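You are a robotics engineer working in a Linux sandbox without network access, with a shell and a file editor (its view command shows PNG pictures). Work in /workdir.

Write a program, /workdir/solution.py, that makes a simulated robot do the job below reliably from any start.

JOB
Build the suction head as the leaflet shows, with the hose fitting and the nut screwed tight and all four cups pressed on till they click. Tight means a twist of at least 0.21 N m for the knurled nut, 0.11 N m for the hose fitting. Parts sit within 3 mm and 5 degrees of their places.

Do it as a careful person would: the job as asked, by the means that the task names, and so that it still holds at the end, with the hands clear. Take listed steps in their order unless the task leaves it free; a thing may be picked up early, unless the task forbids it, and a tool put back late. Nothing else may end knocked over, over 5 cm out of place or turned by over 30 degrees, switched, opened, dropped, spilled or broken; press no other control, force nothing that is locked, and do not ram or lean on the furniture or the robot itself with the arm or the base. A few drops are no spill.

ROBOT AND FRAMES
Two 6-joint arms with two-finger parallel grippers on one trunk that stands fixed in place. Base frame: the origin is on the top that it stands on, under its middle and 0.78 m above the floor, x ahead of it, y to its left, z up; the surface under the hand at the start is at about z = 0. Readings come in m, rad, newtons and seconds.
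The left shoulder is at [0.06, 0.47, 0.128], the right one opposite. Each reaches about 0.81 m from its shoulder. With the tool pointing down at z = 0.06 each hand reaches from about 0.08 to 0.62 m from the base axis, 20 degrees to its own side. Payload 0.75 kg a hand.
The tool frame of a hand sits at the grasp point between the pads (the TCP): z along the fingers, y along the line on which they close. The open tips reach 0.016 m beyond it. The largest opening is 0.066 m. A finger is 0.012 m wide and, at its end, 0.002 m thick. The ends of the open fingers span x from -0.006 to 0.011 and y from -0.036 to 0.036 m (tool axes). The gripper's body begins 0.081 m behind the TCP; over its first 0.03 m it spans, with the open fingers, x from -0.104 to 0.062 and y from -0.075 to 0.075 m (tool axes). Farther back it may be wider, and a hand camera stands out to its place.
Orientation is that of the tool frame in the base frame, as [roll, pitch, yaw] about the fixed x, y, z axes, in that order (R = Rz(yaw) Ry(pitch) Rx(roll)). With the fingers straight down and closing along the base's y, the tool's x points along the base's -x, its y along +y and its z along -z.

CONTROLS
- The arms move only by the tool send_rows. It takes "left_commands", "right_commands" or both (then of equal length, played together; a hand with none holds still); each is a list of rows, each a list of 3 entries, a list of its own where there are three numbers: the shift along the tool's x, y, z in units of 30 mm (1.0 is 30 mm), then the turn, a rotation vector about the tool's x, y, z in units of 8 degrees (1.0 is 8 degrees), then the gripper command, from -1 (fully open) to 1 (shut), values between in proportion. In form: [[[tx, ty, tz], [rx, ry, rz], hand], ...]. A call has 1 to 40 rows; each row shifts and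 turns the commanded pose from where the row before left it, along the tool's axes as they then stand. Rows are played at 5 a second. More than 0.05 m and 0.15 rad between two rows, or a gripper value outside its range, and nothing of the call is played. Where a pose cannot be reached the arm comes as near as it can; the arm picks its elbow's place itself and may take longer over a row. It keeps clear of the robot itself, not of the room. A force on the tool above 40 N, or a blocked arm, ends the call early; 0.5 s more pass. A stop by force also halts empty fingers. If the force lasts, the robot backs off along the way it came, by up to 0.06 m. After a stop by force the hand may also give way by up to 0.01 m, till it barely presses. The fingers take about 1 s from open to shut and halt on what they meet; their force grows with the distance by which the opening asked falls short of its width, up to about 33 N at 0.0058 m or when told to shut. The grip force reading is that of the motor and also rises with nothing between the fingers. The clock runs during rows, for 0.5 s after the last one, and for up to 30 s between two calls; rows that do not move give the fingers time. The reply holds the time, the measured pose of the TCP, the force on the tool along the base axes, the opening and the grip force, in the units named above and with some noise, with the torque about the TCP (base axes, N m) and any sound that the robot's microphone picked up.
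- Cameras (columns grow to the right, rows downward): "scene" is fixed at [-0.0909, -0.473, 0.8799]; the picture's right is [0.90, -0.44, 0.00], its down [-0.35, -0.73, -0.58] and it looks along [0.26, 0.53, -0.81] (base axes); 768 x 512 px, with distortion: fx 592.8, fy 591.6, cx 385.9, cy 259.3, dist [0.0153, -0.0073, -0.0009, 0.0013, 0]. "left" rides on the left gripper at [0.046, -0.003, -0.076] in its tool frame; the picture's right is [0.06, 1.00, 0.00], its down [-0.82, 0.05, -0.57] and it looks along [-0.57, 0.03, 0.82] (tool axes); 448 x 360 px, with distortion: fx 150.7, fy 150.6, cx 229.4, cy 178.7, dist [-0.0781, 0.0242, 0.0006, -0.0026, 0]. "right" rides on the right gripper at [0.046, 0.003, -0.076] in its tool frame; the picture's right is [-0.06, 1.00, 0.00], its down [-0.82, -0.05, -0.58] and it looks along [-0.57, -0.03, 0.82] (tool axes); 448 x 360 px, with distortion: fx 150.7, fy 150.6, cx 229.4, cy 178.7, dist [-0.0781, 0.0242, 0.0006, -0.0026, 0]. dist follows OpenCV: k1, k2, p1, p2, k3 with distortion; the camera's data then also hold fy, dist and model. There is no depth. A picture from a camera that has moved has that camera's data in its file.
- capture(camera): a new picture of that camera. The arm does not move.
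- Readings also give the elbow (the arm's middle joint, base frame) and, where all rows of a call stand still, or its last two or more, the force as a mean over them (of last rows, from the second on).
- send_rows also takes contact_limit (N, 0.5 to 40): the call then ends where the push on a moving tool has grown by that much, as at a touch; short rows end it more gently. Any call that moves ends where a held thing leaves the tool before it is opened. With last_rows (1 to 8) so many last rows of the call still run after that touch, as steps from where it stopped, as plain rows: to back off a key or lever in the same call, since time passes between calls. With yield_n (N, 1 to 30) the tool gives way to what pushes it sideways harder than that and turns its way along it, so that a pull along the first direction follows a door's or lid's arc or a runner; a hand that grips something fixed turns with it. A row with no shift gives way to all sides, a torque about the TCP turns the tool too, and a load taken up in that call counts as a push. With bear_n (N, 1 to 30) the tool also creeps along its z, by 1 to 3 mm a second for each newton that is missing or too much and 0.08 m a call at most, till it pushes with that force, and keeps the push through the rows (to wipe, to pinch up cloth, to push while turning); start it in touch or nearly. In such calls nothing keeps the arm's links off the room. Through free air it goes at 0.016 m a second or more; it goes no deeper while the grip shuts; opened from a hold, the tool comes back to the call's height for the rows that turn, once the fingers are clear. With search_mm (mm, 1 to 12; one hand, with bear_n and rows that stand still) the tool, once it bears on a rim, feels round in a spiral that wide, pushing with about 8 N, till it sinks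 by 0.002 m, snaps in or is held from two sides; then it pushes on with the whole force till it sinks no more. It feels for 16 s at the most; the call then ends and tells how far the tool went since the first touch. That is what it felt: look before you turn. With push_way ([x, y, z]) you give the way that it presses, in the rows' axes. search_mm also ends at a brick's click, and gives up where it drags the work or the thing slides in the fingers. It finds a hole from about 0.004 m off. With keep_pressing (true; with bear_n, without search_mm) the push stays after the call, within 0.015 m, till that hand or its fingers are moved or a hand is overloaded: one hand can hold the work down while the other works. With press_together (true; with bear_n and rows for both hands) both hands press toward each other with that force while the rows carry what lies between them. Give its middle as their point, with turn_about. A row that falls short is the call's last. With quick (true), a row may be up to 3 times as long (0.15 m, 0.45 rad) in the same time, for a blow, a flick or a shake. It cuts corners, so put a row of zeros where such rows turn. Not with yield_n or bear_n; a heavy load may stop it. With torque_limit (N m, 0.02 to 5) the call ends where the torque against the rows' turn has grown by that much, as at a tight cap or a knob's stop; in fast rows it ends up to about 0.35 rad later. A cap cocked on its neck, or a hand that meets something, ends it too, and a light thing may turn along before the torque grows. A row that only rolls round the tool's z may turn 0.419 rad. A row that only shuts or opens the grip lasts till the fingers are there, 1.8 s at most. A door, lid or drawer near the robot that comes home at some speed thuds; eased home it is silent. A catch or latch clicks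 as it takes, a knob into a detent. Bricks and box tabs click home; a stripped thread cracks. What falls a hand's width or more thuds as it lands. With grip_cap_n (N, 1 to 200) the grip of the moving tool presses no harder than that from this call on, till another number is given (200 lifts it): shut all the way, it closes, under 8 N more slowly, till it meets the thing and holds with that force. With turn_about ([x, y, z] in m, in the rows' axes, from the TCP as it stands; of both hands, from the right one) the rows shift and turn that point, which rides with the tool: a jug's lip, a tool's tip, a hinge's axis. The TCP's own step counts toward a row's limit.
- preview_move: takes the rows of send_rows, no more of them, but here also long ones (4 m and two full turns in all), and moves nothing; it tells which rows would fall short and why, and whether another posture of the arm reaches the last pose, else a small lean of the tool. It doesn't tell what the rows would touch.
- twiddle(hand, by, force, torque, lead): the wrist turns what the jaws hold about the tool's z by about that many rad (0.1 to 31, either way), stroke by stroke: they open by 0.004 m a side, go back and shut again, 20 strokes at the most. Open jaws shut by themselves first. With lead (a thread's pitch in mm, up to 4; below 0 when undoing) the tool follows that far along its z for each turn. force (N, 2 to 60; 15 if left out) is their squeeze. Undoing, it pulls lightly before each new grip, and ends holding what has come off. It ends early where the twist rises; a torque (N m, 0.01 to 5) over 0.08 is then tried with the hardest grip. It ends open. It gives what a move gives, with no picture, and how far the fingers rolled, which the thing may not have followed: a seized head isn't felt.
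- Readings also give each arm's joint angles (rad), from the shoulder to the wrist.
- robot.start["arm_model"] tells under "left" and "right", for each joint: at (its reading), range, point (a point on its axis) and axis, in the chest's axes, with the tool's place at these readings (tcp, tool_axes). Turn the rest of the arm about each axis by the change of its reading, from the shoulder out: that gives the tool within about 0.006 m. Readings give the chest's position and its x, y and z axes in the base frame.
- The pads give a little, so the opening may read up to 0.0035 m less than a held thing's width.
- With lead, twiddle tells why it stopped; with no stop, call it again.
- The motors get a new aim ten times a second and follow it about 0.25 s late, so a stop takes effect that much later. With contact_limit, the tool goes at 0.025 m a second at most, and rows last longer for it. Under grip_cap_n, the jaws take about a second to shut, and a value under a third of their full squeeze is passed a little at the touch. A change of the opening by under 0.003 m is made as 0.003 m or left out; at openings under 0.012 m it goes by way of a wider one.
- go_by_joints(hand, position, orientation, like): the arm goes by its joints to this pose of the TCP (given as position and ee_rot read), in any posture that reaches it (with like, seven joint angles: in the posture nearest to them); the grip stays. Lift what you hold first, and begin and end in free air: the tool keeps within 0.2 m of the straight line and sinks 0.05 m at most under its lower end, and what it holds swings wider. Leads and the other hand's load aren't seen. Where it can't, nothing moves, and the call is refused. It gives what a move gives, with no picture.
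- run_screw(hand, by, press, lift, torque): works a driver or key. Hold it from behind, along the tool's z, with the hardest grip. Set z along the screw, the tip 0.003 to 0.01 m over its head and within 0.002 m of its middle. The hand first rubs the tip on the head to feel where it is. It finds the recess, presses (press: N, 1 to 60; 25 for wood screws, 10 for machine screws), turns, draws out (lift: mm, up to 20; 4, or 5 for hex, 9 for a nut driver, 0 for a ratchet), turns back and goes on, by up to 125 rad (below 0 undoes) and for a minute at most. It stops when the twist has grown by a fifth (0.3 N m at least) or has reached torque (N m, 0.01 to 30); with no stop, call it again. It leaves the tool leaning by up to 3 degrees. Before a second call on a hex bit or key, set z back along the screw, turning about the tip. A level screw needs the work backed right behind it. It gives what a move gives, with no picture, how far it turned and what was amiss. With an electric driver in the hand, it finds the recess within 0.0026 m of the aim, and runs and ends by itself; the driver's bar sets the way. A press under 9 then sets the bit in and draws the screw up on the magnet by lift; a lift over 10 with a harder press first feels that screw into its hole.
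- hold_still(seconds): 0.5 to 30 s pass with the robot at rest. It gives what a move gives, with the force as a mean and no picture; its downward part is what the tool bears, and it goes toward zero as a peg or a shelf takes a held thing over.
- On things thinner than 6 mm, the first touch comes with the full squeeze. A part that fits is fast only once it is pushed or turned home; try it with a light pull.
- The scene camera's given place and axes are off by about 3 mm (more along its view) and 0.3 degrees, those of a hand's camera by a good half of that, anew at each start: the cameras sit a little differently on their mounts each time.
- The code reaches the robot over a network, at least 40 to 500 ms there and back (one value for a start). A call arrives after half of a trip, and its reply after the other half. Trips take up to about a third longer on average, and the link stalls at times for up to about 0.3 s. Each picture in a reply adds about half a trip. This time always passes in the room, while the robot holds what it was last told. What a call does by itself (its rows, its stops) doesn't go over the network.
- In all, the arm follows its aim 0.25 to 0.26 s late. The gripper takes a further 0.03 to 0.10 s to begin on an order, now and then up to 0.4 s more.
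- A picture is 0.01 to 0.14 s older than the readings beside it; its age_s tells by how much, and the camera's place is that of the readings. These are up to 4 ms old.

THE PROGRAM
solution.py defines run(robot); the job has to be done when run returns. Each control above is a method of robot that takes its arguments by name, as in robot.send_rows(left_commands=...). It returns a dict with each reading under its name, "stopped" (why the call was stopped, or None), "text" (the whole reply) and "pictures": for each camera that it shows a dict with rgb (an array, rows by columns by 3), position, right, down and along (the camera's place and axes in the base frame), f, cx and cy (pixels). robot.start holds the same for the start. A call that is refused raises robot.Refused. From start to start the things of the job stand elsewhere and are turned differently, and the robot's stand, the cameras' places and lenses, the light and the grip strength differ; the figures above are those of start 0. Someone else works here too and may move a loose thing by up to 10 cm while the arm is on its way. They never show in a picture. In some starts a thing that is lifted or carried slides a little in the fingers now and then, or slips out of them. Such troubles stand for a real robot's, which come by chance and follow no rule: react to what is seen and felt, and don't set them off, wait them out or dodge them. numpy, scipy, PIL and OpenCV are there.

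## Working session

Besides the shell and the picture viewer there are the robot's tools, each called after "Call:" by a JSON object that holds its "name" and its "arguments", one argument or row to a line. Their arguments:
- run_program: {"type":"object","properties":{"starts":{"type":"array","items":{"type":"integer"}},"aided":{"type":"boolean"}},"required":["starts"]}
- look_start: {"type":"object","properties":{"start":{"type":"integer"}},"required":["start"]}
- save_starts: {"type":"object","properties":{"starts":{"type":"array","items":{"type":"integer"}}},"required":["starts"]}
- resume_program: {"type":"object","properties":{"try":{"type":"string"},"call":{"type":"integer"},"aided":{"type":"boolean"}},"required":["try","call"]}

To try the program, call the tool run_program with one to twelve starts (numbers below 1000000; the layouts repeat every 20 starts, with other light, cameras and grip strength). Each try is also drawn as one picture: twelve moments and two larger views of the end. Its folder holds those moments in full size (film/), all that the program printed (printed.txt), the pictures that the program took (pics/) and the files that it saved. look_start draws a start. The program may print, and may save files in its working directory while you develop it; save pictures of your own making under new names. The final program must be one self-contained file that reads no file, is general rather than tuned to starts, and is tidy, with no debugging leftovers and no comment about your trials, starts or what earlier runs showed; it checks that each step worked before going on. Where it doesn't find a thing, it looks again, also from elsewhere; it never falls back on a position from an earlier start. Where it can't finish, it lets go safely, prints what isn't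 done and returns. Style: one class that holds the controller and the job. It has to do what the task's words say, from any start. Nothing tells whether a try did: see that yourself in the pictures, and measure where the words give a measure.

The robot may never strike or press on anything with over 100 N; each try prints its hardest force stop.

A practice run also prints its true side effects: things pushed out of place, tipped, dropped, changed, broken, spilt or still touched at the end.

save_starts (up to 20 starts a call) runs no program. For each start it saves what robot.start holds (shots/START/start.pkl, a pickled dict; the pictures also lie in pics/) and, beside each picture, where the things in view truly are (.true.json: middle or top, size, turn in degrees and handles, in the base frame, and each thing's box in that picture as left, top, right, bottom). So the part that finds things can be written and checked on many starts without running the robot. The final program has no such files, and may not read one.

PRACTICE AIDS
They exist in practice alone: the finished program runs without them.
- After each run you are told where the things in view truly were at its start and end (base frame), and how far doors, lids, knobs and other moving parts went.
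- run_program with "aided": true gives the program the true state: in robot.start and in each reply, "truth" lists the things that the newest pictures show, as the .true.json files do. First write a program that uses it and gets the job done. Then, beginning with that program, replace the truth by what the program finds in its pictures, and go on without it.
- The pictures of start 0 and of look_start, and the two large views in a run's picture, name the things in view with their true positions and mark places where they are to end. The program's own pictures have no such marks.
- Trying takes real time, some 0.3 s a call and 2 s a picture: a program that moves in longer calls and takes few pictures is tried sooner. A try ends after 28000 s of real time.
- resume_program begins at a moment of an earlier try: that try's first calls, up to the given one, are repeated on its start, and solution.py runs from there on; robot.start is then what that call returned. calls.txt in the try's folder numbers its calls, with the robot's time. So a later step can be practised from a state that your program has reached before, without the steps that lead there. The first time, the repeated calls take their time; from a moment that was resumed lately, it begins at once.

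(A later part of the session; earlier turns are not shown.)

Call:
{"name": "run_program", "arguments": {
  "starts": [241,242,243,244,245,246,247,248,249,250,251,252],
  "aided": false
}}

```text
start 241: the program ran to its end; ended at 1323 s after 646 calls; force stops 0; side effects: none; picture: runs/046_start241/film.png
truly, at the start (base frame, m): manifold block middle [0.281, -0.002, 0.037], turned -116.0 degrees; fibre gasket middle [0.417, 0.107, 0.016], turned -90.0 degrees; clamp plate middle [0.417, -0.143, 0.018], turned -90.0 degrees; cup stem middle [0.297, 0.295, 0.034], turned -4.0 degrees; cup stem middle [0.351, 0.352, 0.008], turned 163.0 degrees; cup stem middle [0.332, 0.212, 0.034], turned 57.0 degrees; cup stem middle [0.247, 0.32, 0.028], turned 17.0 degrees; bellows cup middle [0.291, -0.257, 0.019], turned 177.0 degrees; bellows cup middle [0.305, -0.323, 0.019], turned 60.0 degrees; bellows cup middle [0.457, -0.31, 0.019], turned 83.0 degrees; bellows cup middle [0.235, -0.371, 0.012], turned -173.0 degrees; knurled nut middle [0.434, 0.248, 0.016], turned 61.0 degrees; hose fitting middle [0.204, -0.195, 0.014], turned -171.0 degrees; suction kit board middle [0.342, -0.018, 0.012], turned -90.0 degrees; suction head leaflet middle [0.575, 0.175, 0.133], turned -90.0 degrees; letter m middle [0.561, -0.088, 0.03], turned -98.0 degrees
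truly, at the end (base frame, m): manifold block middle [0.279, -0.003, 0.037], turned -115.0 degrees; fibre gasket middle [0.285, 0.011, 0.039], turned -115.0 degrees; clamp plate middle [0.285, 0.01, 0.05], turned -115.0 degrees; cup stem middle [0.266, -0.029, 0.053], turned -33.0 degrees; cup stem middle [0.322, 0.087, 0.053], turned -27.0 degrees; cup stem middle [0.249, -0.065, 0.053], turned 25.0 degrees; cup stem middle [0.305, 0.05, 0.053], turned -13.0 degrees; bellows cup middle [0.322, 0.087, 0.084], turned 163.0 degrees; bellows cup middle [0.266, -0.029, 0.084], turned 94.0 degrees; bellows cup middle [0.305, 0.05, 0.084], turned 124.0 degrees; bellows cup middle [0.249, -0.065, 0.084], turned -171.0 degrees; knurled nut middle [0.285, 0.011, 0.064], turned 24.0 degrees; hose fitting middle [0.233, -0.099, 0.047], turned -144.0 degrees; letter a middle [0.64, -0.364, 0.072], turned -11.0 degrees; letter w middle [0.659, -0.434, 0.072], turned -101.0 degrees; letter r middle [0.641, -0.304, 0.072], turned -101.0 degrees
The suction head is built.

start 242: the program ran to its end; ended at 1567 s after 815 calls; force stops 0; side effects: none; picture: runs/046_start242/film.png
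truly, at the start (base frame, m): manifold block middle [0.232, -0.013, 0.037], turned -90.0 degrees; fibre gasket middle [0.367, 0.157, 0.016], turned -90.0 degrees; clamp plate middle [0.367, -0.093, 0.018], turned -90.0 degrees; cup stem middle [0.329, 0.304, 0.034], turned 152.0 degrees; cup stem middle [0.262, 0.411, 0.008], turned 172.0 degrees; cup stem middle [0.173, 0.234, 0.034], turned 17.0 degrees; cup stem middle [0.122, -0.158, 0.008], turned 95.0 degrees; bellows cup middle [0.294, -0.16, 0.019], turned 156.0 degrees; bellows cup middle [0.307, -0.037, 0.019], turned 58.0 degrees; bellows cup middle [0.272, -0.229, 0.019], turned 38.0 degrees; bellows cup middle [0.446, -0.228, 0.012], turned -151.0 degrees; knurled nut middle [0.152, 0.129, 0.013], turned -52.0 degrees; hose fitting middle [0.184, -0.266, 0.017], turned -37.0 degrees; suction kit board middle [0.292, 0.032, 0.012], turned -90.0 degrees; letter m middle [0.511, -0.038, 0.03], turned -98.0 degrees; suction head leaflet middle [0.525, 0.225, 0.133], turned -90.0 degrees
truly, at the end (base frame, m): manifold block middle [0.229, -0.015, 0.037], turned -90.0 degrees; fibre gasket middle [0.228, 0.001, 0.039], turned -90.0 degrees; clamp plate middle [0.229, 0.001, 0.05], turned -91.0 degrees; cup stem middle [0.229, 0.044, 0.053], turned 119.0 degrees; cup stem middle [0.229, 0.084, 0.053], turned -27.0 degrees; cup stem middle [0.228, -0.084, 0.053], turned -163.0 degrees; bellows cup middle [0.229, 0.044, 0.084], turned -139.0 degrees; bellows cup middle [0.229, 0.084, 0.084], turned 42.0 degrees; bellows cup middle [0.228, -0.084, 0.084], turned 109.0 degrees; bellows cup middle [0.228, -0.044, 0.084], turned 163.0 degrees; knurled nut middle [0.229, 0.0, 0.064], turned -38.0 degrees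; hose fitting middle [0.228, -0.122, 0.047], turned -90.0 degrees; letter w middle [0.609, -0.384, 0.072], turned -101.0 degrees; suction head leaflet middle [0.525, 0.225, 0.133], turned -90.0 degrees; letter a middle [0.59, -0.314, 0.072], turned -11.0 degrees; letter r middle [0.591, -0.254, 0.072], turned -101.0 degrees
The suction head is built.

start 243: the program ran to its end; ended at 1250 s after 601 calls; force stops 0; side effects: none; picture: runs/046_start243/film.png
truly, at the start (base frame, m): manifold block middle [0.232, -0.013, 0.037], turned -90.0 degrees; fibre gasket middle [0.367, 0.157, 0.016], turned -90.0 degrees; clamp plate middle [0.367, -0.093, 0.018], turned -90.0 degrees; cup stem middle [0.305, 0.164, 0.034], turned -84.0 degrees; cup stem middle [0.153, 0.15, 0.028], turned 13.0 degrees; cup stem middle [0.299, 0.354, 0.034], turned 119.0 degrees; cup stem middle [0.249, 0.349, 0.034], turned -97.0 degrees; bellows cup middle [0.185, -0.294, 0.019], turned 39.0 degrees; bellows cup middle [0.383, -0.295, 0.019], turned 39.0 degrees; bellows cup middle [0.286, -0.181, 0.019], turned -112.0 degrees; bellows cup middle [0.3, -0.105, 0.019], turned -33.0 degrees; knurled nut middle [0.169, 0.096, 0.016], turned 79.0 degrees; hose fitting middle [0.358, -0.227, 0.017], turned 145.0 degrees; suction kit board middle [0.292, 0.032, 0.012], turned -90.0 degrees; suction head leaflet middle [0.525, 0.225, 0.133], turned -90.0 degrees; letter m middle [0.511, -0.038, 0.03], turned -98.0 degrees
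truly, at the end (base frame, m): manifold block middle [0.231, -0.013, 0.037], turned -90.0 degrees; fibre gasket middle [0.231, 0.002, 0.039], turned -90.0 degrees; clamp plate middle [0.231, 0.003, 0.05], turned -91.0 degrees; cup stem middle [0.231, -0.042, 0.053], turned -101.0 degrees; cup stem middle [0.23, -0.081, 0.053], turned 17.0 degrees; cup stem middle [0.231, 0.086, 0.053], turned 71.0 degrees; cup stem middle [0.231, 0.046, 0.053], turned -134.0 degrees; bellows cup middle [0.231, -0.042, 0.084], turned 55.0 degrees; bellows cup middle [0.23, -0.081, 0.084], turned 80.0 degrees; bellows cup middle [0.231, 0.046, 0.084], turned -99.0 degrees; bellows cup middle [0.231, 0.086, 0.084], turned 19.0 degrees; knurled nut middle [0.231, 0.002, 0.064], turned -20.0 degrees; hose fitting middle [0.23, -0.12, 0.047], turned -15.0 degrees; suction head leaflet middle [0.525, 0.225, 0.133], turned -90.0 degrees; letter w middle [0.609, -0.384, 0.072], turned -101.0 degrees; letter a middle [0.59, -0.314, 0.072], turned -11.0 degrees
The suction head is built.

start 244: the program ran to its end; ended at 3187 s after 2024 calls; force stops 0; side effects: none; picture: runs/046_start244/film.png
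truly, at the start (base frame, m): manifold block middle [0.232, -0.063, 0.037], turned -90.0 degrees; fibre gasket middle [0.367, 0.107, 0.016], turned -90.0 degrees; clamp plate middle [0.367, -0.143, 0.018], turned -90.0 degrees; cup stem middle [0.205, 0.35, 0.008], turned -5.0 degrees; cup stem middle [0.244, 0.113, 0.034], turned 69.0 degrees; cup stem middle [0.309, 0.038, 0.034], turned 94.0 degrees; cup stem middle [0.122, 0.171, 0.008], turned 46.0 degrees; bellows cup middle [0.358, -0.317, 0.019], turned 175.0 degrees; bellows cup middle [0.216, -0.319, 0.019], turned -179.0 degrees; bellows cup middle [0.288, -0.251, 0.019], turned -122.0 degrees; bellows cup middle [0.304, -0.045, 0.019], turned -6.0 degrees; knurled nut middle [0.165, 0.035, 0.016], turned -160.0 degrees; hose fitting middle [0.39, -0.277, 0.017], turned 97.0 degrees; suction kit board middle [0.292, -0.018, 0.012], turned -90.0 degrees; suction head leaflet middle [0.525, 0.175, 0.133], turned -90.0 degrees; letter m middle [0.511, -0.088, 0.03], turned -98.0 degrees
truly, at the end (base frame, m): manifold block middle [0.231, -0.064, 0.037], turned -91.0 degrees; fibre gasket middle [0.231, -0.048, 0.04], turned -90.0 degrees; clamp plate middle [0.367, -0.143, 0.018], turned -90.0 degrees; cup stem middle [0.201, 0.348, 0.008], turned -2.0 degrees; cup stem middle [0.23, -0.092, 0.053], turned 65.0 degrees; cup stem middle [0.23, -0.132, 0.053], turned 92.0 degrees; cup stem middle [0.231, -0.005, 0.053], turned 9.0 degrees; bellows cup middle [0.358, -0.317, 0.019], turned 175.0 degrees; bellows cup middle [0.216, -0.319, 0.019], turned -179.0 degrees; bellows cup middle [0.288, -0.251, 0.019], turned -122.0 degrees; bellows cup middle [0.304, -0.045, 0.019], turned -6.0 degrees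; knurled nut middle [0.165, 0.035, 0.016], turned -160.0 degrees; hose fitting middle [0.229, -0.171, 0.047], turned -30.0 degrees; letter a middle [0.59, -0.364, 0.072], turned -11.0 degrees; letter w middle [0.609, -0.434, 0.072], turned -101.0 degrees; letter r middle [0.591, -0.304, 0.072], turned -101.0 degrees
Not done: put in the stems, lay on the clamp plate, put on the nut, tighten the nut, put on the cups, press on the cups. Last trouble: the stem was not found.

start 245: the program ran to its end; ended at 1152 s after 614 calls; force stops 1, the hardest at 40 N; side effects: none; picture: runs/046_start245/film.png
truly, at the start (base frame, m): manifold block middle [0.217, -0.044, 0.035], turned 19.0 degrees; fibre gasket middle [0.41, 0.044, 0.016], turned -90.0 degrees; clamp plate middle [0.411, -0.206, 0.018], turned -90.0 degrees; cup stem middle [0.224, 0.159, 0.034], turned 96.0 degrees; cup stem middle [0.222, 0.059, 0.034], turned -114.0 degrees; cup stem middle [0.431, 0.18, 0.034], turned -67.0 degrees; cup stem middle [0.357, 0.207, 0.034], turned 146.0 degrees; bellows cup middle [0.354, -0.293, 0.019], turned 135.0 degrees; bellows cup middle [0.3, -0.223, 0.019], turned 150.0 degrees; bellows cup middle [0.399, -0.367, 0.019], turned 12.0 degrees; bellows cup middle [0.233, -0.228, 0.019], turned 10.0 degrees; knurled nut middle [0.324, 0.125, 0.016], turned 33.0 degrees; hose fitting middle [0.447, -0.395, 0.017], turned -86.0 degrees; suction kit board middle [0.335, -0.082, 0.012], turned -90.0 degrees; suction head leaflet middle [0.575, 0.125, 0.133], turned -90.0 degrees; letter m middle [0.561, -0.138, 0.03], turned -98.0 degrees
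truly, at the end (base frame, m): manifold block middle [0.315, -0.029, 0.037], turned -89.0 degrees; fibre gasket middle [0.315, -0.014, 0.039], turned -89.0 degrees; clamp plate middle [0.315, -0.014, 0.05], turned -89.0 degrees; cup stem middle [0.316, -0.098, 0.053], turned -126.0 degrees; cup stem middle [0.314, 0.03, 0.053], turned -44.0 degrees; cup stem middle [0.314, 0.07, 0.053], turned 130.0 degrees; bellows cup middle [0.316, -0.058, 0.084], turned 162.0 degrees; bellows cup middle [0.314, 0.07, 0.084], turned -179.0 degrees; bellows cup middle [0.316, -0.098, 0.084], turned 50.0 degrees; bellows cup middle [0.314, 0.03, 0.084], turned 20.0 degrees; knurled nut middle [0.315, -0.014, 0.064], turned -23.0 degrees; hose fitting middle [0.317, -0.136, 0.047], turned 22.0 degrees; letter a middle [0.64, -0.414, 0.072], turned -11.0 degrees; letter w middle [0.659, -0.484, 0.072], turned -101.0 degrees; letter r middle [0.641, -0.354, 0.072], turned -101.0 degrees
The suction head is built.

start 246: the program ran to its end; ended at 1753 s after 1057 calls; force stops 0; side effects: none; picture: runs/046_start246/film.png
truly, at the start (base frame, m): manifold block middle [0.232, -0.063, 0.037], turned -90.0 degrees; fibre gasket middle [0.367, 0.107, 0.016], turned -90.0 degrees; clamp plate middle [0.367, -0.143, 0.018], turned -90.0 degrees; cup stem middle [0.394, 0.274, 0.034], turned 167.0 degrees; cup stem middle [0.192, 0.322, 0.028], turned 116.0 degrees; cup stem middle [0.27, 0.292, 0.034], turned -62.0 degrees; cup stem middle [0.167, 0.127, 0.034], turned -56.0 degrees; bellows cup middle [0.392, -0.347, 0.019], turned -142.0 degrees; bellows cup middle [0.267, -0.301, 0.019], turned 81.0 degrees; bellows cup middle [0.315, -0.147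, 0.019], turned -177.0 degrees; bellows cup middle [0.431, -0.1, 0.013], turned -60.0 degrees; knurled nut middle [0.152, 0.05, 0.013], turned -92.0 degrees; hose fitting middle [0.228, -0.228, 0.017], turned -71.0 degrees; suction head leaflet middle [0.525, 0.175, 0.133], turned -90.0 degrees; suction kit board middle [0.292, -0.018, 0.012], turned -90.0 degrees; letter m middle [0.511, -0.088, 0.03], turned -98.0 degrees
truly, at the end (base frame, m): manifold block middle [0.231, -0.067, 0.037], turned -90.0 degrees; fibre gasket middle [0.231, -0.052, 0.039], turned -90.0 degrees; clamp plate middle [0.231, -0.053, 0.05], turned -91.0 degrees; cup stem middle [0.231, -0.096, 0.053], turned 144.0 degrees; cup stem middle [0.231, 0.032, 0.053], turned 124.0 degrees; cup stem middle [0.231, -0.008, 0.053], turned -53.0 degrees; cup stem middle [0.23, -0.136, 0.053], turned -85.0 degrees; bellows cup middle [0.23, -0.136, 0.084], turned -100.0 degrees; bellows cup middle [0.231, -0.096, 0.084], turned 50.0 degrees; bellows cup middle [0.231, -0.008, 0.084], turned -96.0 degrees; bellows cup middle [0.231, 0.032, 0.084], turned 103.0 degrees; knurled nut middle [0.231, -0.052, 0.064], turned -135.0 degrees; hose fitting middle [0.23, -0.174, 0.047], turned 30.0 degrees; letter a middle [0.59, -0.364, 0.072], turned -11.0 degrees; letter w middle [0.609, -0.434, 0.072], turned -101.0 degrees; letter r middle [0.591, -0.304, 0.072], turned -101.0 degrees
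The suction head is built.

start 247: the program ran to its end; ended at 1554 s after 695 calls; force stops 0; side effects: none; picture: runs/046_start247/film.png
truly, at the start (base frame, m): manifold block middle [0.169, 0.014, 0.035], turned 117.0 degrees; fibre gasket middle [0.367, 0.107, 0.016], turned -90.0 degrees; clamp plate middle [0.367, -0.143, 0.018], turned -90.0 degrees; cup stem middle [0.296, 0.058, 0.034], turned 176.0 degrees; cup stem middle [0.296, -0.106, 0.034], turned -39.0 degrees; cup stem middle [0.373, 0.267, 0.034], turned -41.0 degrees; cup stem middle [0.278, 0.163, 0.034], turned 143.0 degrees; bellows cup middle [0.183, -0.284, 0.019], turned -14.0 degrees; bellows cup middle [0.448, -0.332, 0.012], turned 68.0 degrees; bellows cup middle [0.234, -0.22, 0.019], turned -95.0 degrees; bellows cup middle [0.294, -0.031, 0.019], turned -147.0 degrees; knurled nut middle [0.298, 0.221, 0.016], turned -84.0 degrees; hose fitting middle [0.244, -0.149, 0.017], turned -59.0 degrees; suction head leaflet middle [0.525, 0.175, 0.133], turned -90.0 degrees; suction kit board middle [0.292, -0.018, 0.012], turned -90.0 degrees; letter m middle [0.511, -0.088, 0.03], turned -98.0 degrees
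truly, at the end (base frame, m): manifold block middle [0.211, -0.03, 0.037], turned 91.0 degrees; fibre gasket middle [0.211, -0.044, 0.039], turned -89.0 degrees; clamp plate middle [0.21, -0.045, 0.05], turned -89.0 degrees; cup stem middle [0.211, -0.089, 0.053], turned 158.0 degrees; cup stem middle [0.212, -0.128, 0.053], turned -28.0 degrees; cup stem middle [0.21, 0.039, 0.053], turned -33.0 degrees; cup stem middle [0.21, -0.001, 0.053], turned 130.0 degrees; bellows cup middle [0.211, -0.089, 0.084], turned 0.0 degrees; bellows cup middle [0.212, -0.128, 0.084], turned -162.0 degrees; bellows cup middle [0.21, -0.001, 0.084], turned -77.0 degrees; bellows cup middle [0.21, 0.039, 0.084], turned -152.0 degrees; knurled nut middle [0.211, -0.045, 0.064], turned -173.0 degrees; hose fitting middle [0.21, 0.077, 0.047], turned 81.0 degrees; letter a middle [0.59, -0.364, 0.072], turned -11.0 degrees; letter w middle [0.609, -0.434, 0.072], turned -101.0 degrees; suction head leaflet middle [0.525, 0.175, 0.133], turned -90.0 degrees
The suction head is built.

start 248: the program ran to its end; ended at 1293 s after 621 calls; force stops 0; side effects: none; picture: runs/046_start248/film.png
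truly, at the start (base frame, m): manifold block middle [0.158, -0.194, 0.035], turned -87.0 degrees; fibre gasket middle [0.367, 0.057, 0.016], turned -90.0 degrees; clamp plate middle [0.367, -0.193, 0.018], turned -90.0 degrees; cup stem middle [0.374, 0.302, 0.008], turned -44.0 degrees; cup stem middle [0.312, -0.091, 0.034], turned -10.0 degrees; cup stem middle [0.384, 0.195, 0.034], turned -9.0 degrees; cup stem middle [0.246, 0.239, 0.034], turned -66.0 degrees; bellows cup middle [0.393, -0.358, 0.019], turned 117.0 degrees; bellows cup middle [0.322, -0.324, 0.019], turned -7.0 degrees; bellows cup middle [0.192, -0.002, 0.019], turned 45.0 degrees; bellows cup middle [0.315, -0.386, 0.019], turned 51.0 degrees; knurled nut middle [0.31, 0.147, 0.016], turned 113.0 degrees; hose fitting middle [0.217, -0.41, 0.011], turned -113.0 degrees; suction head leaflet middle [0.525, 0.125, 0.133], turned -90.0 degrees; suction kit board middle [0.292, -0.068, 0.012], turned -90.0 degrees; letter r middle [0.591, -0.354, 0.072], turned -101.0 degrees
truly, at the end (base frame, m): manifold block middle [0.267, -0.011, 0.037], turned -101.0 degrees; fibre gasket middle [0.27, 0.003, 0.039], turned -101.0 degrees; clamp plate middle [0.27, 0.005, 0.05], turned -101.0 degrees; cup stem middle [0.286, 0.087, 0.053], turned -140.0 degrees; cup stem middle [0.255, -0.078, 0.053], turned -1.0 degrees; cup stem middle [0.279, 0.047, 0.053], turned -76.0 degrees; bellows cup middle [0.263, -0.039, 0.084], turned 166.0 degrees; bellows cup middle [0.278, 0.047, 0.084], turned 38.0 degrees; bellows cup middle [0.286, 0.087, 0.084], turned 64.0 degrees; bellows cup middle [0.255, -0.078, 0.084], turned 89.0 degrees; knurled nut middle [0.27, 0.004, 0.064], turned 61.0 degrees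; hose fitting middle [0.248, -0.116, 0.047], turned -145.0 degrees; letter a middle [0.59, -0.414, 0.072], turned -11.0 degrees; letter w middle [0.609, -0.484, 0.072], turned -101.0 degrees; letter r middle [0.591, -0.354, 0.072], turned -101.0 degrees; letter box middle [0.616, -0.433, 0.047], turned -102.0 degrees
The suction head is built.

start 249: the program ran to its end; ended at 1884 s after 1042 calls; force stops 9, the hardest at 40 N; side effects: none; picture: runs/046_start249/film.png
truly, at the start (base frame, m): manifold block middle [0.212, -0.016, 0.035], turned 162.0 degrees; fibre gasket middle [0.417, 0.107, 0.016], turned -90.0 degrees; clamp plate middle [0.417, -0.143, 0.018], turned -90.0 degrees; cup stem middle [0.34, 0.135, 0.034], turned 163.0 degrees; cup stem middle [0.171, 0.261, 0.008], turned 46.0 degrees; cup stem middle [0.42, 0.31, 0.034], turned -47.0 degrees; cup stem middle [0.23, -0.145, 0.034], turned 171.0 degrees; bellows cup middle [0.296, -0.165, 0.019], turned -174.0 degrees; bellows cup middle [0.466, -0.334, 0.019], turned 91.0 degrees; bellows cup middle [0.26, -0.326, 0.019], turned 35.0 degrees; bellows cup middle [0.315, -0.239, 0.019], turned -71.0 degrees; knurled nut middle [0.413, 0.242, 0.016], turned -35.0 degrees; hose fitting middle [0.363, -0.149, 0.017], turned 43.0 degrees; suction kit board middle [0.342, -0.018, 0.012], turned -90.0 degrees; letter m middle [0.561, -0.088, 0.03], turned -98.0 degrees; letter r middle [0.641, -0.304, 0.072], turned -101.0 degrees
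truly, at the end (base frame, m): manifold block middle [0.301, -0.008, 0.037], turned -100.0 degrees; fibre gasket middle [0.304, 0.007, 0.039], turned -100.0 degrees; clamp plate middle [0.303, 0.007, 0.05], turned -100.0 degrees; cup stem middle [0.296, -0.036, 0.053], turned -167.0 degrees; cup stem middle [0.312, 0.05, 0.053], turned -157.0 degrees; cup stem middle [0.319, 0.09, 0.053], turned -11.0 degrees; cup stem middle [0.289, -0.075, 0.053], turned 99.0 degrees; bellows cup middle [0.319, 0.09, 0.084], turned -10.0 degrees; bellows cup middle [0.289, -0.075, 0.084], turned 142.0 degrees; bellows cup middle [0.296, -0.036, 0.084], turned -4.0 degrees; bellows cup middle [0.312, 0.05, 0.084], turned -72.0 degrees; knurled nut middle [0.304, 0.007, 0.064], turned -105.0 degrees; hose fitting middle [0.282, -0.113, 0.047], turned -60.0 degrees; letter a middle [0.64, -0.364, 0.072], turned -11.0 degrees; letter w middle [0.659, -0.434, 0.072], turned -101.0 degrees
The suction head is built.

start 250: the program ran to its end; ended at 1572 s after 803 calls; force stops 0; side effects: none; picture: runs/046_start250/film.png
truly, at the start (base frame, m): manifold block middle [0.232, -0.063, 0.037], turned -90.0 degrees; fibre gasket middle [0.367, 0.107, 0.016], turned -90.0 degrees; clamp plate middle [0.367, -0.143, 0.018], turned -90.0 degrees; cup stem middle [0.124, 0.124, 0.008], turned -95.0 degrees; cup stem middle [0.152, 0.176, 0.028], turned 28.0 degrees; cup stem middle [0.31, -0.046, 0.034], turned 155.0 degrees; cup stem middle [0.262, 0.131, 0.034], turned 144.0 degrees; bellows cup middle [0.146, -0.043, 0.012], turned 113.0 degrees; bellows cup middle [0.17, -0.137, 0.019], turned 36.0 degrees; bellows cup middle [0.302, -0.103, 0.019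], turned 50.0 degrees; bellows cup middle [0.212, -0.303, 0.019], turned -132.0 degrees; knurled nut middle [0.321, 0.306, 0.016], turned 104.0 degrees; hose fitting middle [0.364, -0.347, 0.017], turned -74.0 degrees; suction kit board middle [0.292, -0.018, 0.012], turned -90.0 degrees; suction head leaflet middle [0.525, 0.175, 0.133], turned -90.0 degrees; letter m middle [0.511, -0.088, 0.03], turned -98.0 degrees
truly, at the end (base frame, m): manifold block middle [0.231, -0.064, 0.037], turned -91.0 degrees; fibre gasket middle [0.232, -0.049, 0.039], turned 89.0 degrees; clamp plate middle [0.231, -0.048, 0.05], turned -91.0 degrees; cup stem middle [0.231, -0.092, 0.053], turned 110.0 degrees; cup stem middle [0.233, 0.035, 0.053], turned 29.0 degrees; cup stem middle [0.23, -0.132, 0.053], turned 159.0 degrees; cup stem middle [0.232, -0.005, 0.053], turned 123.0 degrees; bellows cup middle [0.233, 0.035, 0.084], turned 138.0 degrees; bellows cup middle [0.231, -0.092, 0.084], turned 79.0 degrees; bellows cup middle [0.232, -0.005, 0.084], turned 61.0 degrees; bellows cup middle [0.23, -0.132, 0.084], turned -120.0 degrees; knurled nut middle [0.231, -0.049, 0.064], turned 11.0 degrees; hose fitting middle [0.23, -0.171, 0.047], turned 29.0 degrees; letter a middle [0.59, -0.364, 0.072], turned -11.0 degrees; letter w middle [0.609, -0.434, 0.072], turned -101.0 degrees; letter r middle [0.591, -0.304, 0.072], turned -101.0 degrees
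The suction head is built.

start 251: the program ran to its end; ended at 1162 s after 635 calls; force stops 0; side effects: none; picture: runs/046_start251/film.png
truly, at the start (base frame, m): manifold block middle [0.232, -0.013, 0.037], turned -90.0 degrees; fibre gasket middle [0.367, 0.157, 0.016], turned -90.0 degrees; clamp plate middle [0.367, -0.093, 0.018], turned -90.0 degrees; cup stem middle [0.227, 0.369, 0.028], turned 160.0 degrees; cup stem middle [0.304, 0.058, 0.034], turned -88.0 degrees; cup stem middle [0.122, 0.109, 0.008], turned -89.0 degrees; cup stem middle [0.174, 0.023, 0.034], turned 67.0 degrees; bellows cup middle [0.311, -0.119, 0.019], turned 63.0 degrees; bellows cup middle [0.431, -0.163, 0.013], turned -168.0 degrees; bellows cup middle [0.309, -0.192, 0.019], turned -144.0 degrees; bellows cup middle [0.391, -0.307, 0.013], turned -23.0 degrees; knurled nut middle [0.357, 0.322, 0.016], turned 25.0 degrees; hose fitting middle [0.21, -0.272, 0.017], turned -140.0 degrees; suction head leaflet middle [0.525, 0.225, 0.133], turned -90.0 degrees; suction kit board middle [0.292, 0.032, 0.012], turned -90.0 degrees; letter m middle [0.511, -0.038, 0.03], turned -98.0 degrees
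truly, at the end (base frame, m): manifold block middle [0.232, -0.013, 0.037], turned -90.0 degrees; fibre gasket middle [0.232, 0.002, 0.039], turned -90.0 degrees; clamp plate middle [0.233, 0.003, 0.05], turned 89.0 degrees; cup stem middle [0.233, 0.086, 0.053], turned 124.0 degrees; cup stem middle [0.232, -0.042, 0.053], turned -102.0 degrees; cup stem middle [0.232, 0.046, 0.053], turned 69.0 degrees; cup stem middle [0.232, -0.082, 0.053], turned 56.0 degrees; bellows cup middle [0.233, 0.086, 0.084], turned 76.0 degrees; bellows cup middle [0.232, 0.046, 0.084], turned -156.0 degrees; bellows cup middle [0.232, -0.042, 0.084], turned -122.0 degrees; bellows cup middle [0.232, -0.082, 0.084], turned 18.0 degrees; knurled nut middle [0.232, 0.002, 0.064], turned -97.0 degrees; hose fitting middle [0.231, -0.12, 0.047], turned -30.0 degrees; suction head leaflet middle [0.525, 0.225, 0.133], turned -90.0 degrees; letter w middle [0.609, -0.384, 0.072], turned -101.0 degrees; letter a middle [0.59, -0.314, 0.072], turned -11.0 degrees
The suction head is built.

start 252: the program ran to its end; ended at 1271 s after 701 calls; force stops 0; side effects: none; picture: runs/046_start252/film.png
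truly, at the start (base frame, m): manifold block middle [0.236, -0.173, 0.035], turned -13.0 degrees; fibre gasket middle [0.417, 0.057, 0.016], turned -90.0 degrees; clamp plate middle [0.417, -0.193, 0.018], turned -90.0 degrees; cup stem middle [0.226, 0.103, 0.034], turned -30.0 degrees; cup stem middle [0.362, 0.071, 0.034], turned 30.0 degrees; cup stem middle [0.414, 0.27, 0.028], turned -152.0 degrees; cup stem middle [0.309, 0.074, 0.034], turned -132.0 degrees; bellows cup middle [0.271, -0.294, 0.019], turned -55.0 degrees; bellows cup middle [0.224, -0.363, 0.019], turned -38.0 degrees; bellows cup middle [0.344, -0.298, 0.019], turned -172.0 degrees; bellows cup middle [0.495, -0.374, 0.013], turned 91.0 degrees; knurled nut middle [0.399, 0.217, 0.016], turned -34.0 degrees; hose fitting middle [0.36, -0.394, 0.017], turned -24.0 degrees; letter a middle [0.64, -0.414, 0.072], turned -11.0 degrees; letter r middle [0.641, -0.354, 0.072], turned -101.0 degrees; letter w middle [0.659, -0.484, 0.072], turned -101.0 degrees
truly, at the end (base frame, m): manifold block middle [0.247, -0.092, 0.037], turned -90.0 degrees; fibre gasket middle [0.246, -0.077, 0.039], turned 90.0 degrees; clamp plate middle [0.246, -0.078, 0.05], turned -91.0 degrees; cup stem middle [0.247, -0.033, 0.053], turned -35.0 degrees; cup stem middle [0.246, -0.161, 0.053], turned 27.0 degrees; cup stem middle [0.247, 0.007, 0.053], turned 141.0 degrees; bellows cup middle [0.247, 0.007, 0.084], turned -29.0 degrees; bellows cup middle [0.247, -0.121, 0.084], turned -11.0 degrees; bellows cup middle [0.247, -0.033, 0.084], turned -133.0 degrees; bellows cup middle [0.246, -0.161, 0.084], turned -140.0 degrees; knurled nut middle [0.247, -0.077, 0.064], turned -7.0 degrees; hose fitting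 middle [0.246, -0.199, 0.047], turned -30.0 degrees; letter a middle [0.64, -0.414, 0.072], turned -11.0 degrees; letter w middle [0.659, -0.484, 0.072], turned -101.0 degrees; letter r middle [0.641, -0.354, 0.072], turned -101.0 degrees
The suction head is built.
```

```bash
cd /workdir && cat runs/046_start244/printed.txt | head -50; ls runs/046_start244 runs/046_start244/pics | head -30; ls runs/046_start244/pics | wc -l; head -5 runs/046_start244/calls.txt; ls; wc -l src/*
```

```text
Not done: put in the stems, lay on the clamp plate, put on the nut, tighten the nut, put on the cups, press on the cups. Last trouble: the stem was not found.
runs/046_start244:
calls.txt
film
film.png
pics
printed.txt
solution.py

runs/046_start244/pics:
000_left.json
000_left.png
000_right.json
000_right.png
000_scene.json
000_scene.png
006_scene.json
006_scene.png
008_left.json
008_left.png
010_left.json
010_left.png
013_left.json
013_left.png
015_left.json
015_left.png
018_left.json
018_left.png
022_right.json
022_right.png
024_right.json
1808
1 0.8 s go_by_joints
2 4.0 s send_rows
3 4.7 s go_by_joints
4 7.3 s send_rows
5 7.3 s capture
__pycache__
build.sh
c1.py
c2.py
c3.py
c4.py
dev.py
dry.py
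dv.py
ed.py
ef.py
f1.py
f2.py
f3.py
f4.pkl
f4.py
f5.py
f6.py
final.py
final_040.py
final_045.py
full.py
g1.py
g2.py
g3.py
g4.py
g5.py
g6.py
g7.py
g8.py
h1.py
h2.py
h3.py
h4.py
h5.py
h6.py
h7.py
h8.py
h9.py
i1.py
i2.py
inj.py
j1.py
j2.py
j3.py
j4.py
j5.py
j6.py
j7.py
job.py
k1.pkl
k1.py
k2.pkl
k2.py
k3.py
kin.py
lastp.py
lay.py
lg.py
m1.py
mkfinal.py
mont.py
mv.py
nf.py
nv.py
ov.py
p1.py
pics
plot.py
pr1.py
res.py
res.txt
runs
s1.py
s10.py
s2.py
s3.py
s4.py
s5.py
s6.py
s7.py
s8.py
s9.py
sc.py
seq.py
shots
solution.py
src
src_029
src_030
src_033
src_038
src_039
src_042
start0
sv.py
t1.py
t10.py
t11.py
t2.py
t3.py
t4.py
t5.py
t6.py
t7.py
t8.py
t9.py
tl.py
top.py
tq.py
tr.py
tw.py
v
vw.py
wrap.py
   390 src/a_head.py
   337 src/b_core.py
   110 src/c_find.py
   145 src/c_parts.py
   225 src/d_move.py
   208 src/e_look.py
   302 src/f_plan.py
   309 src/g_job.py
  2026 total
```

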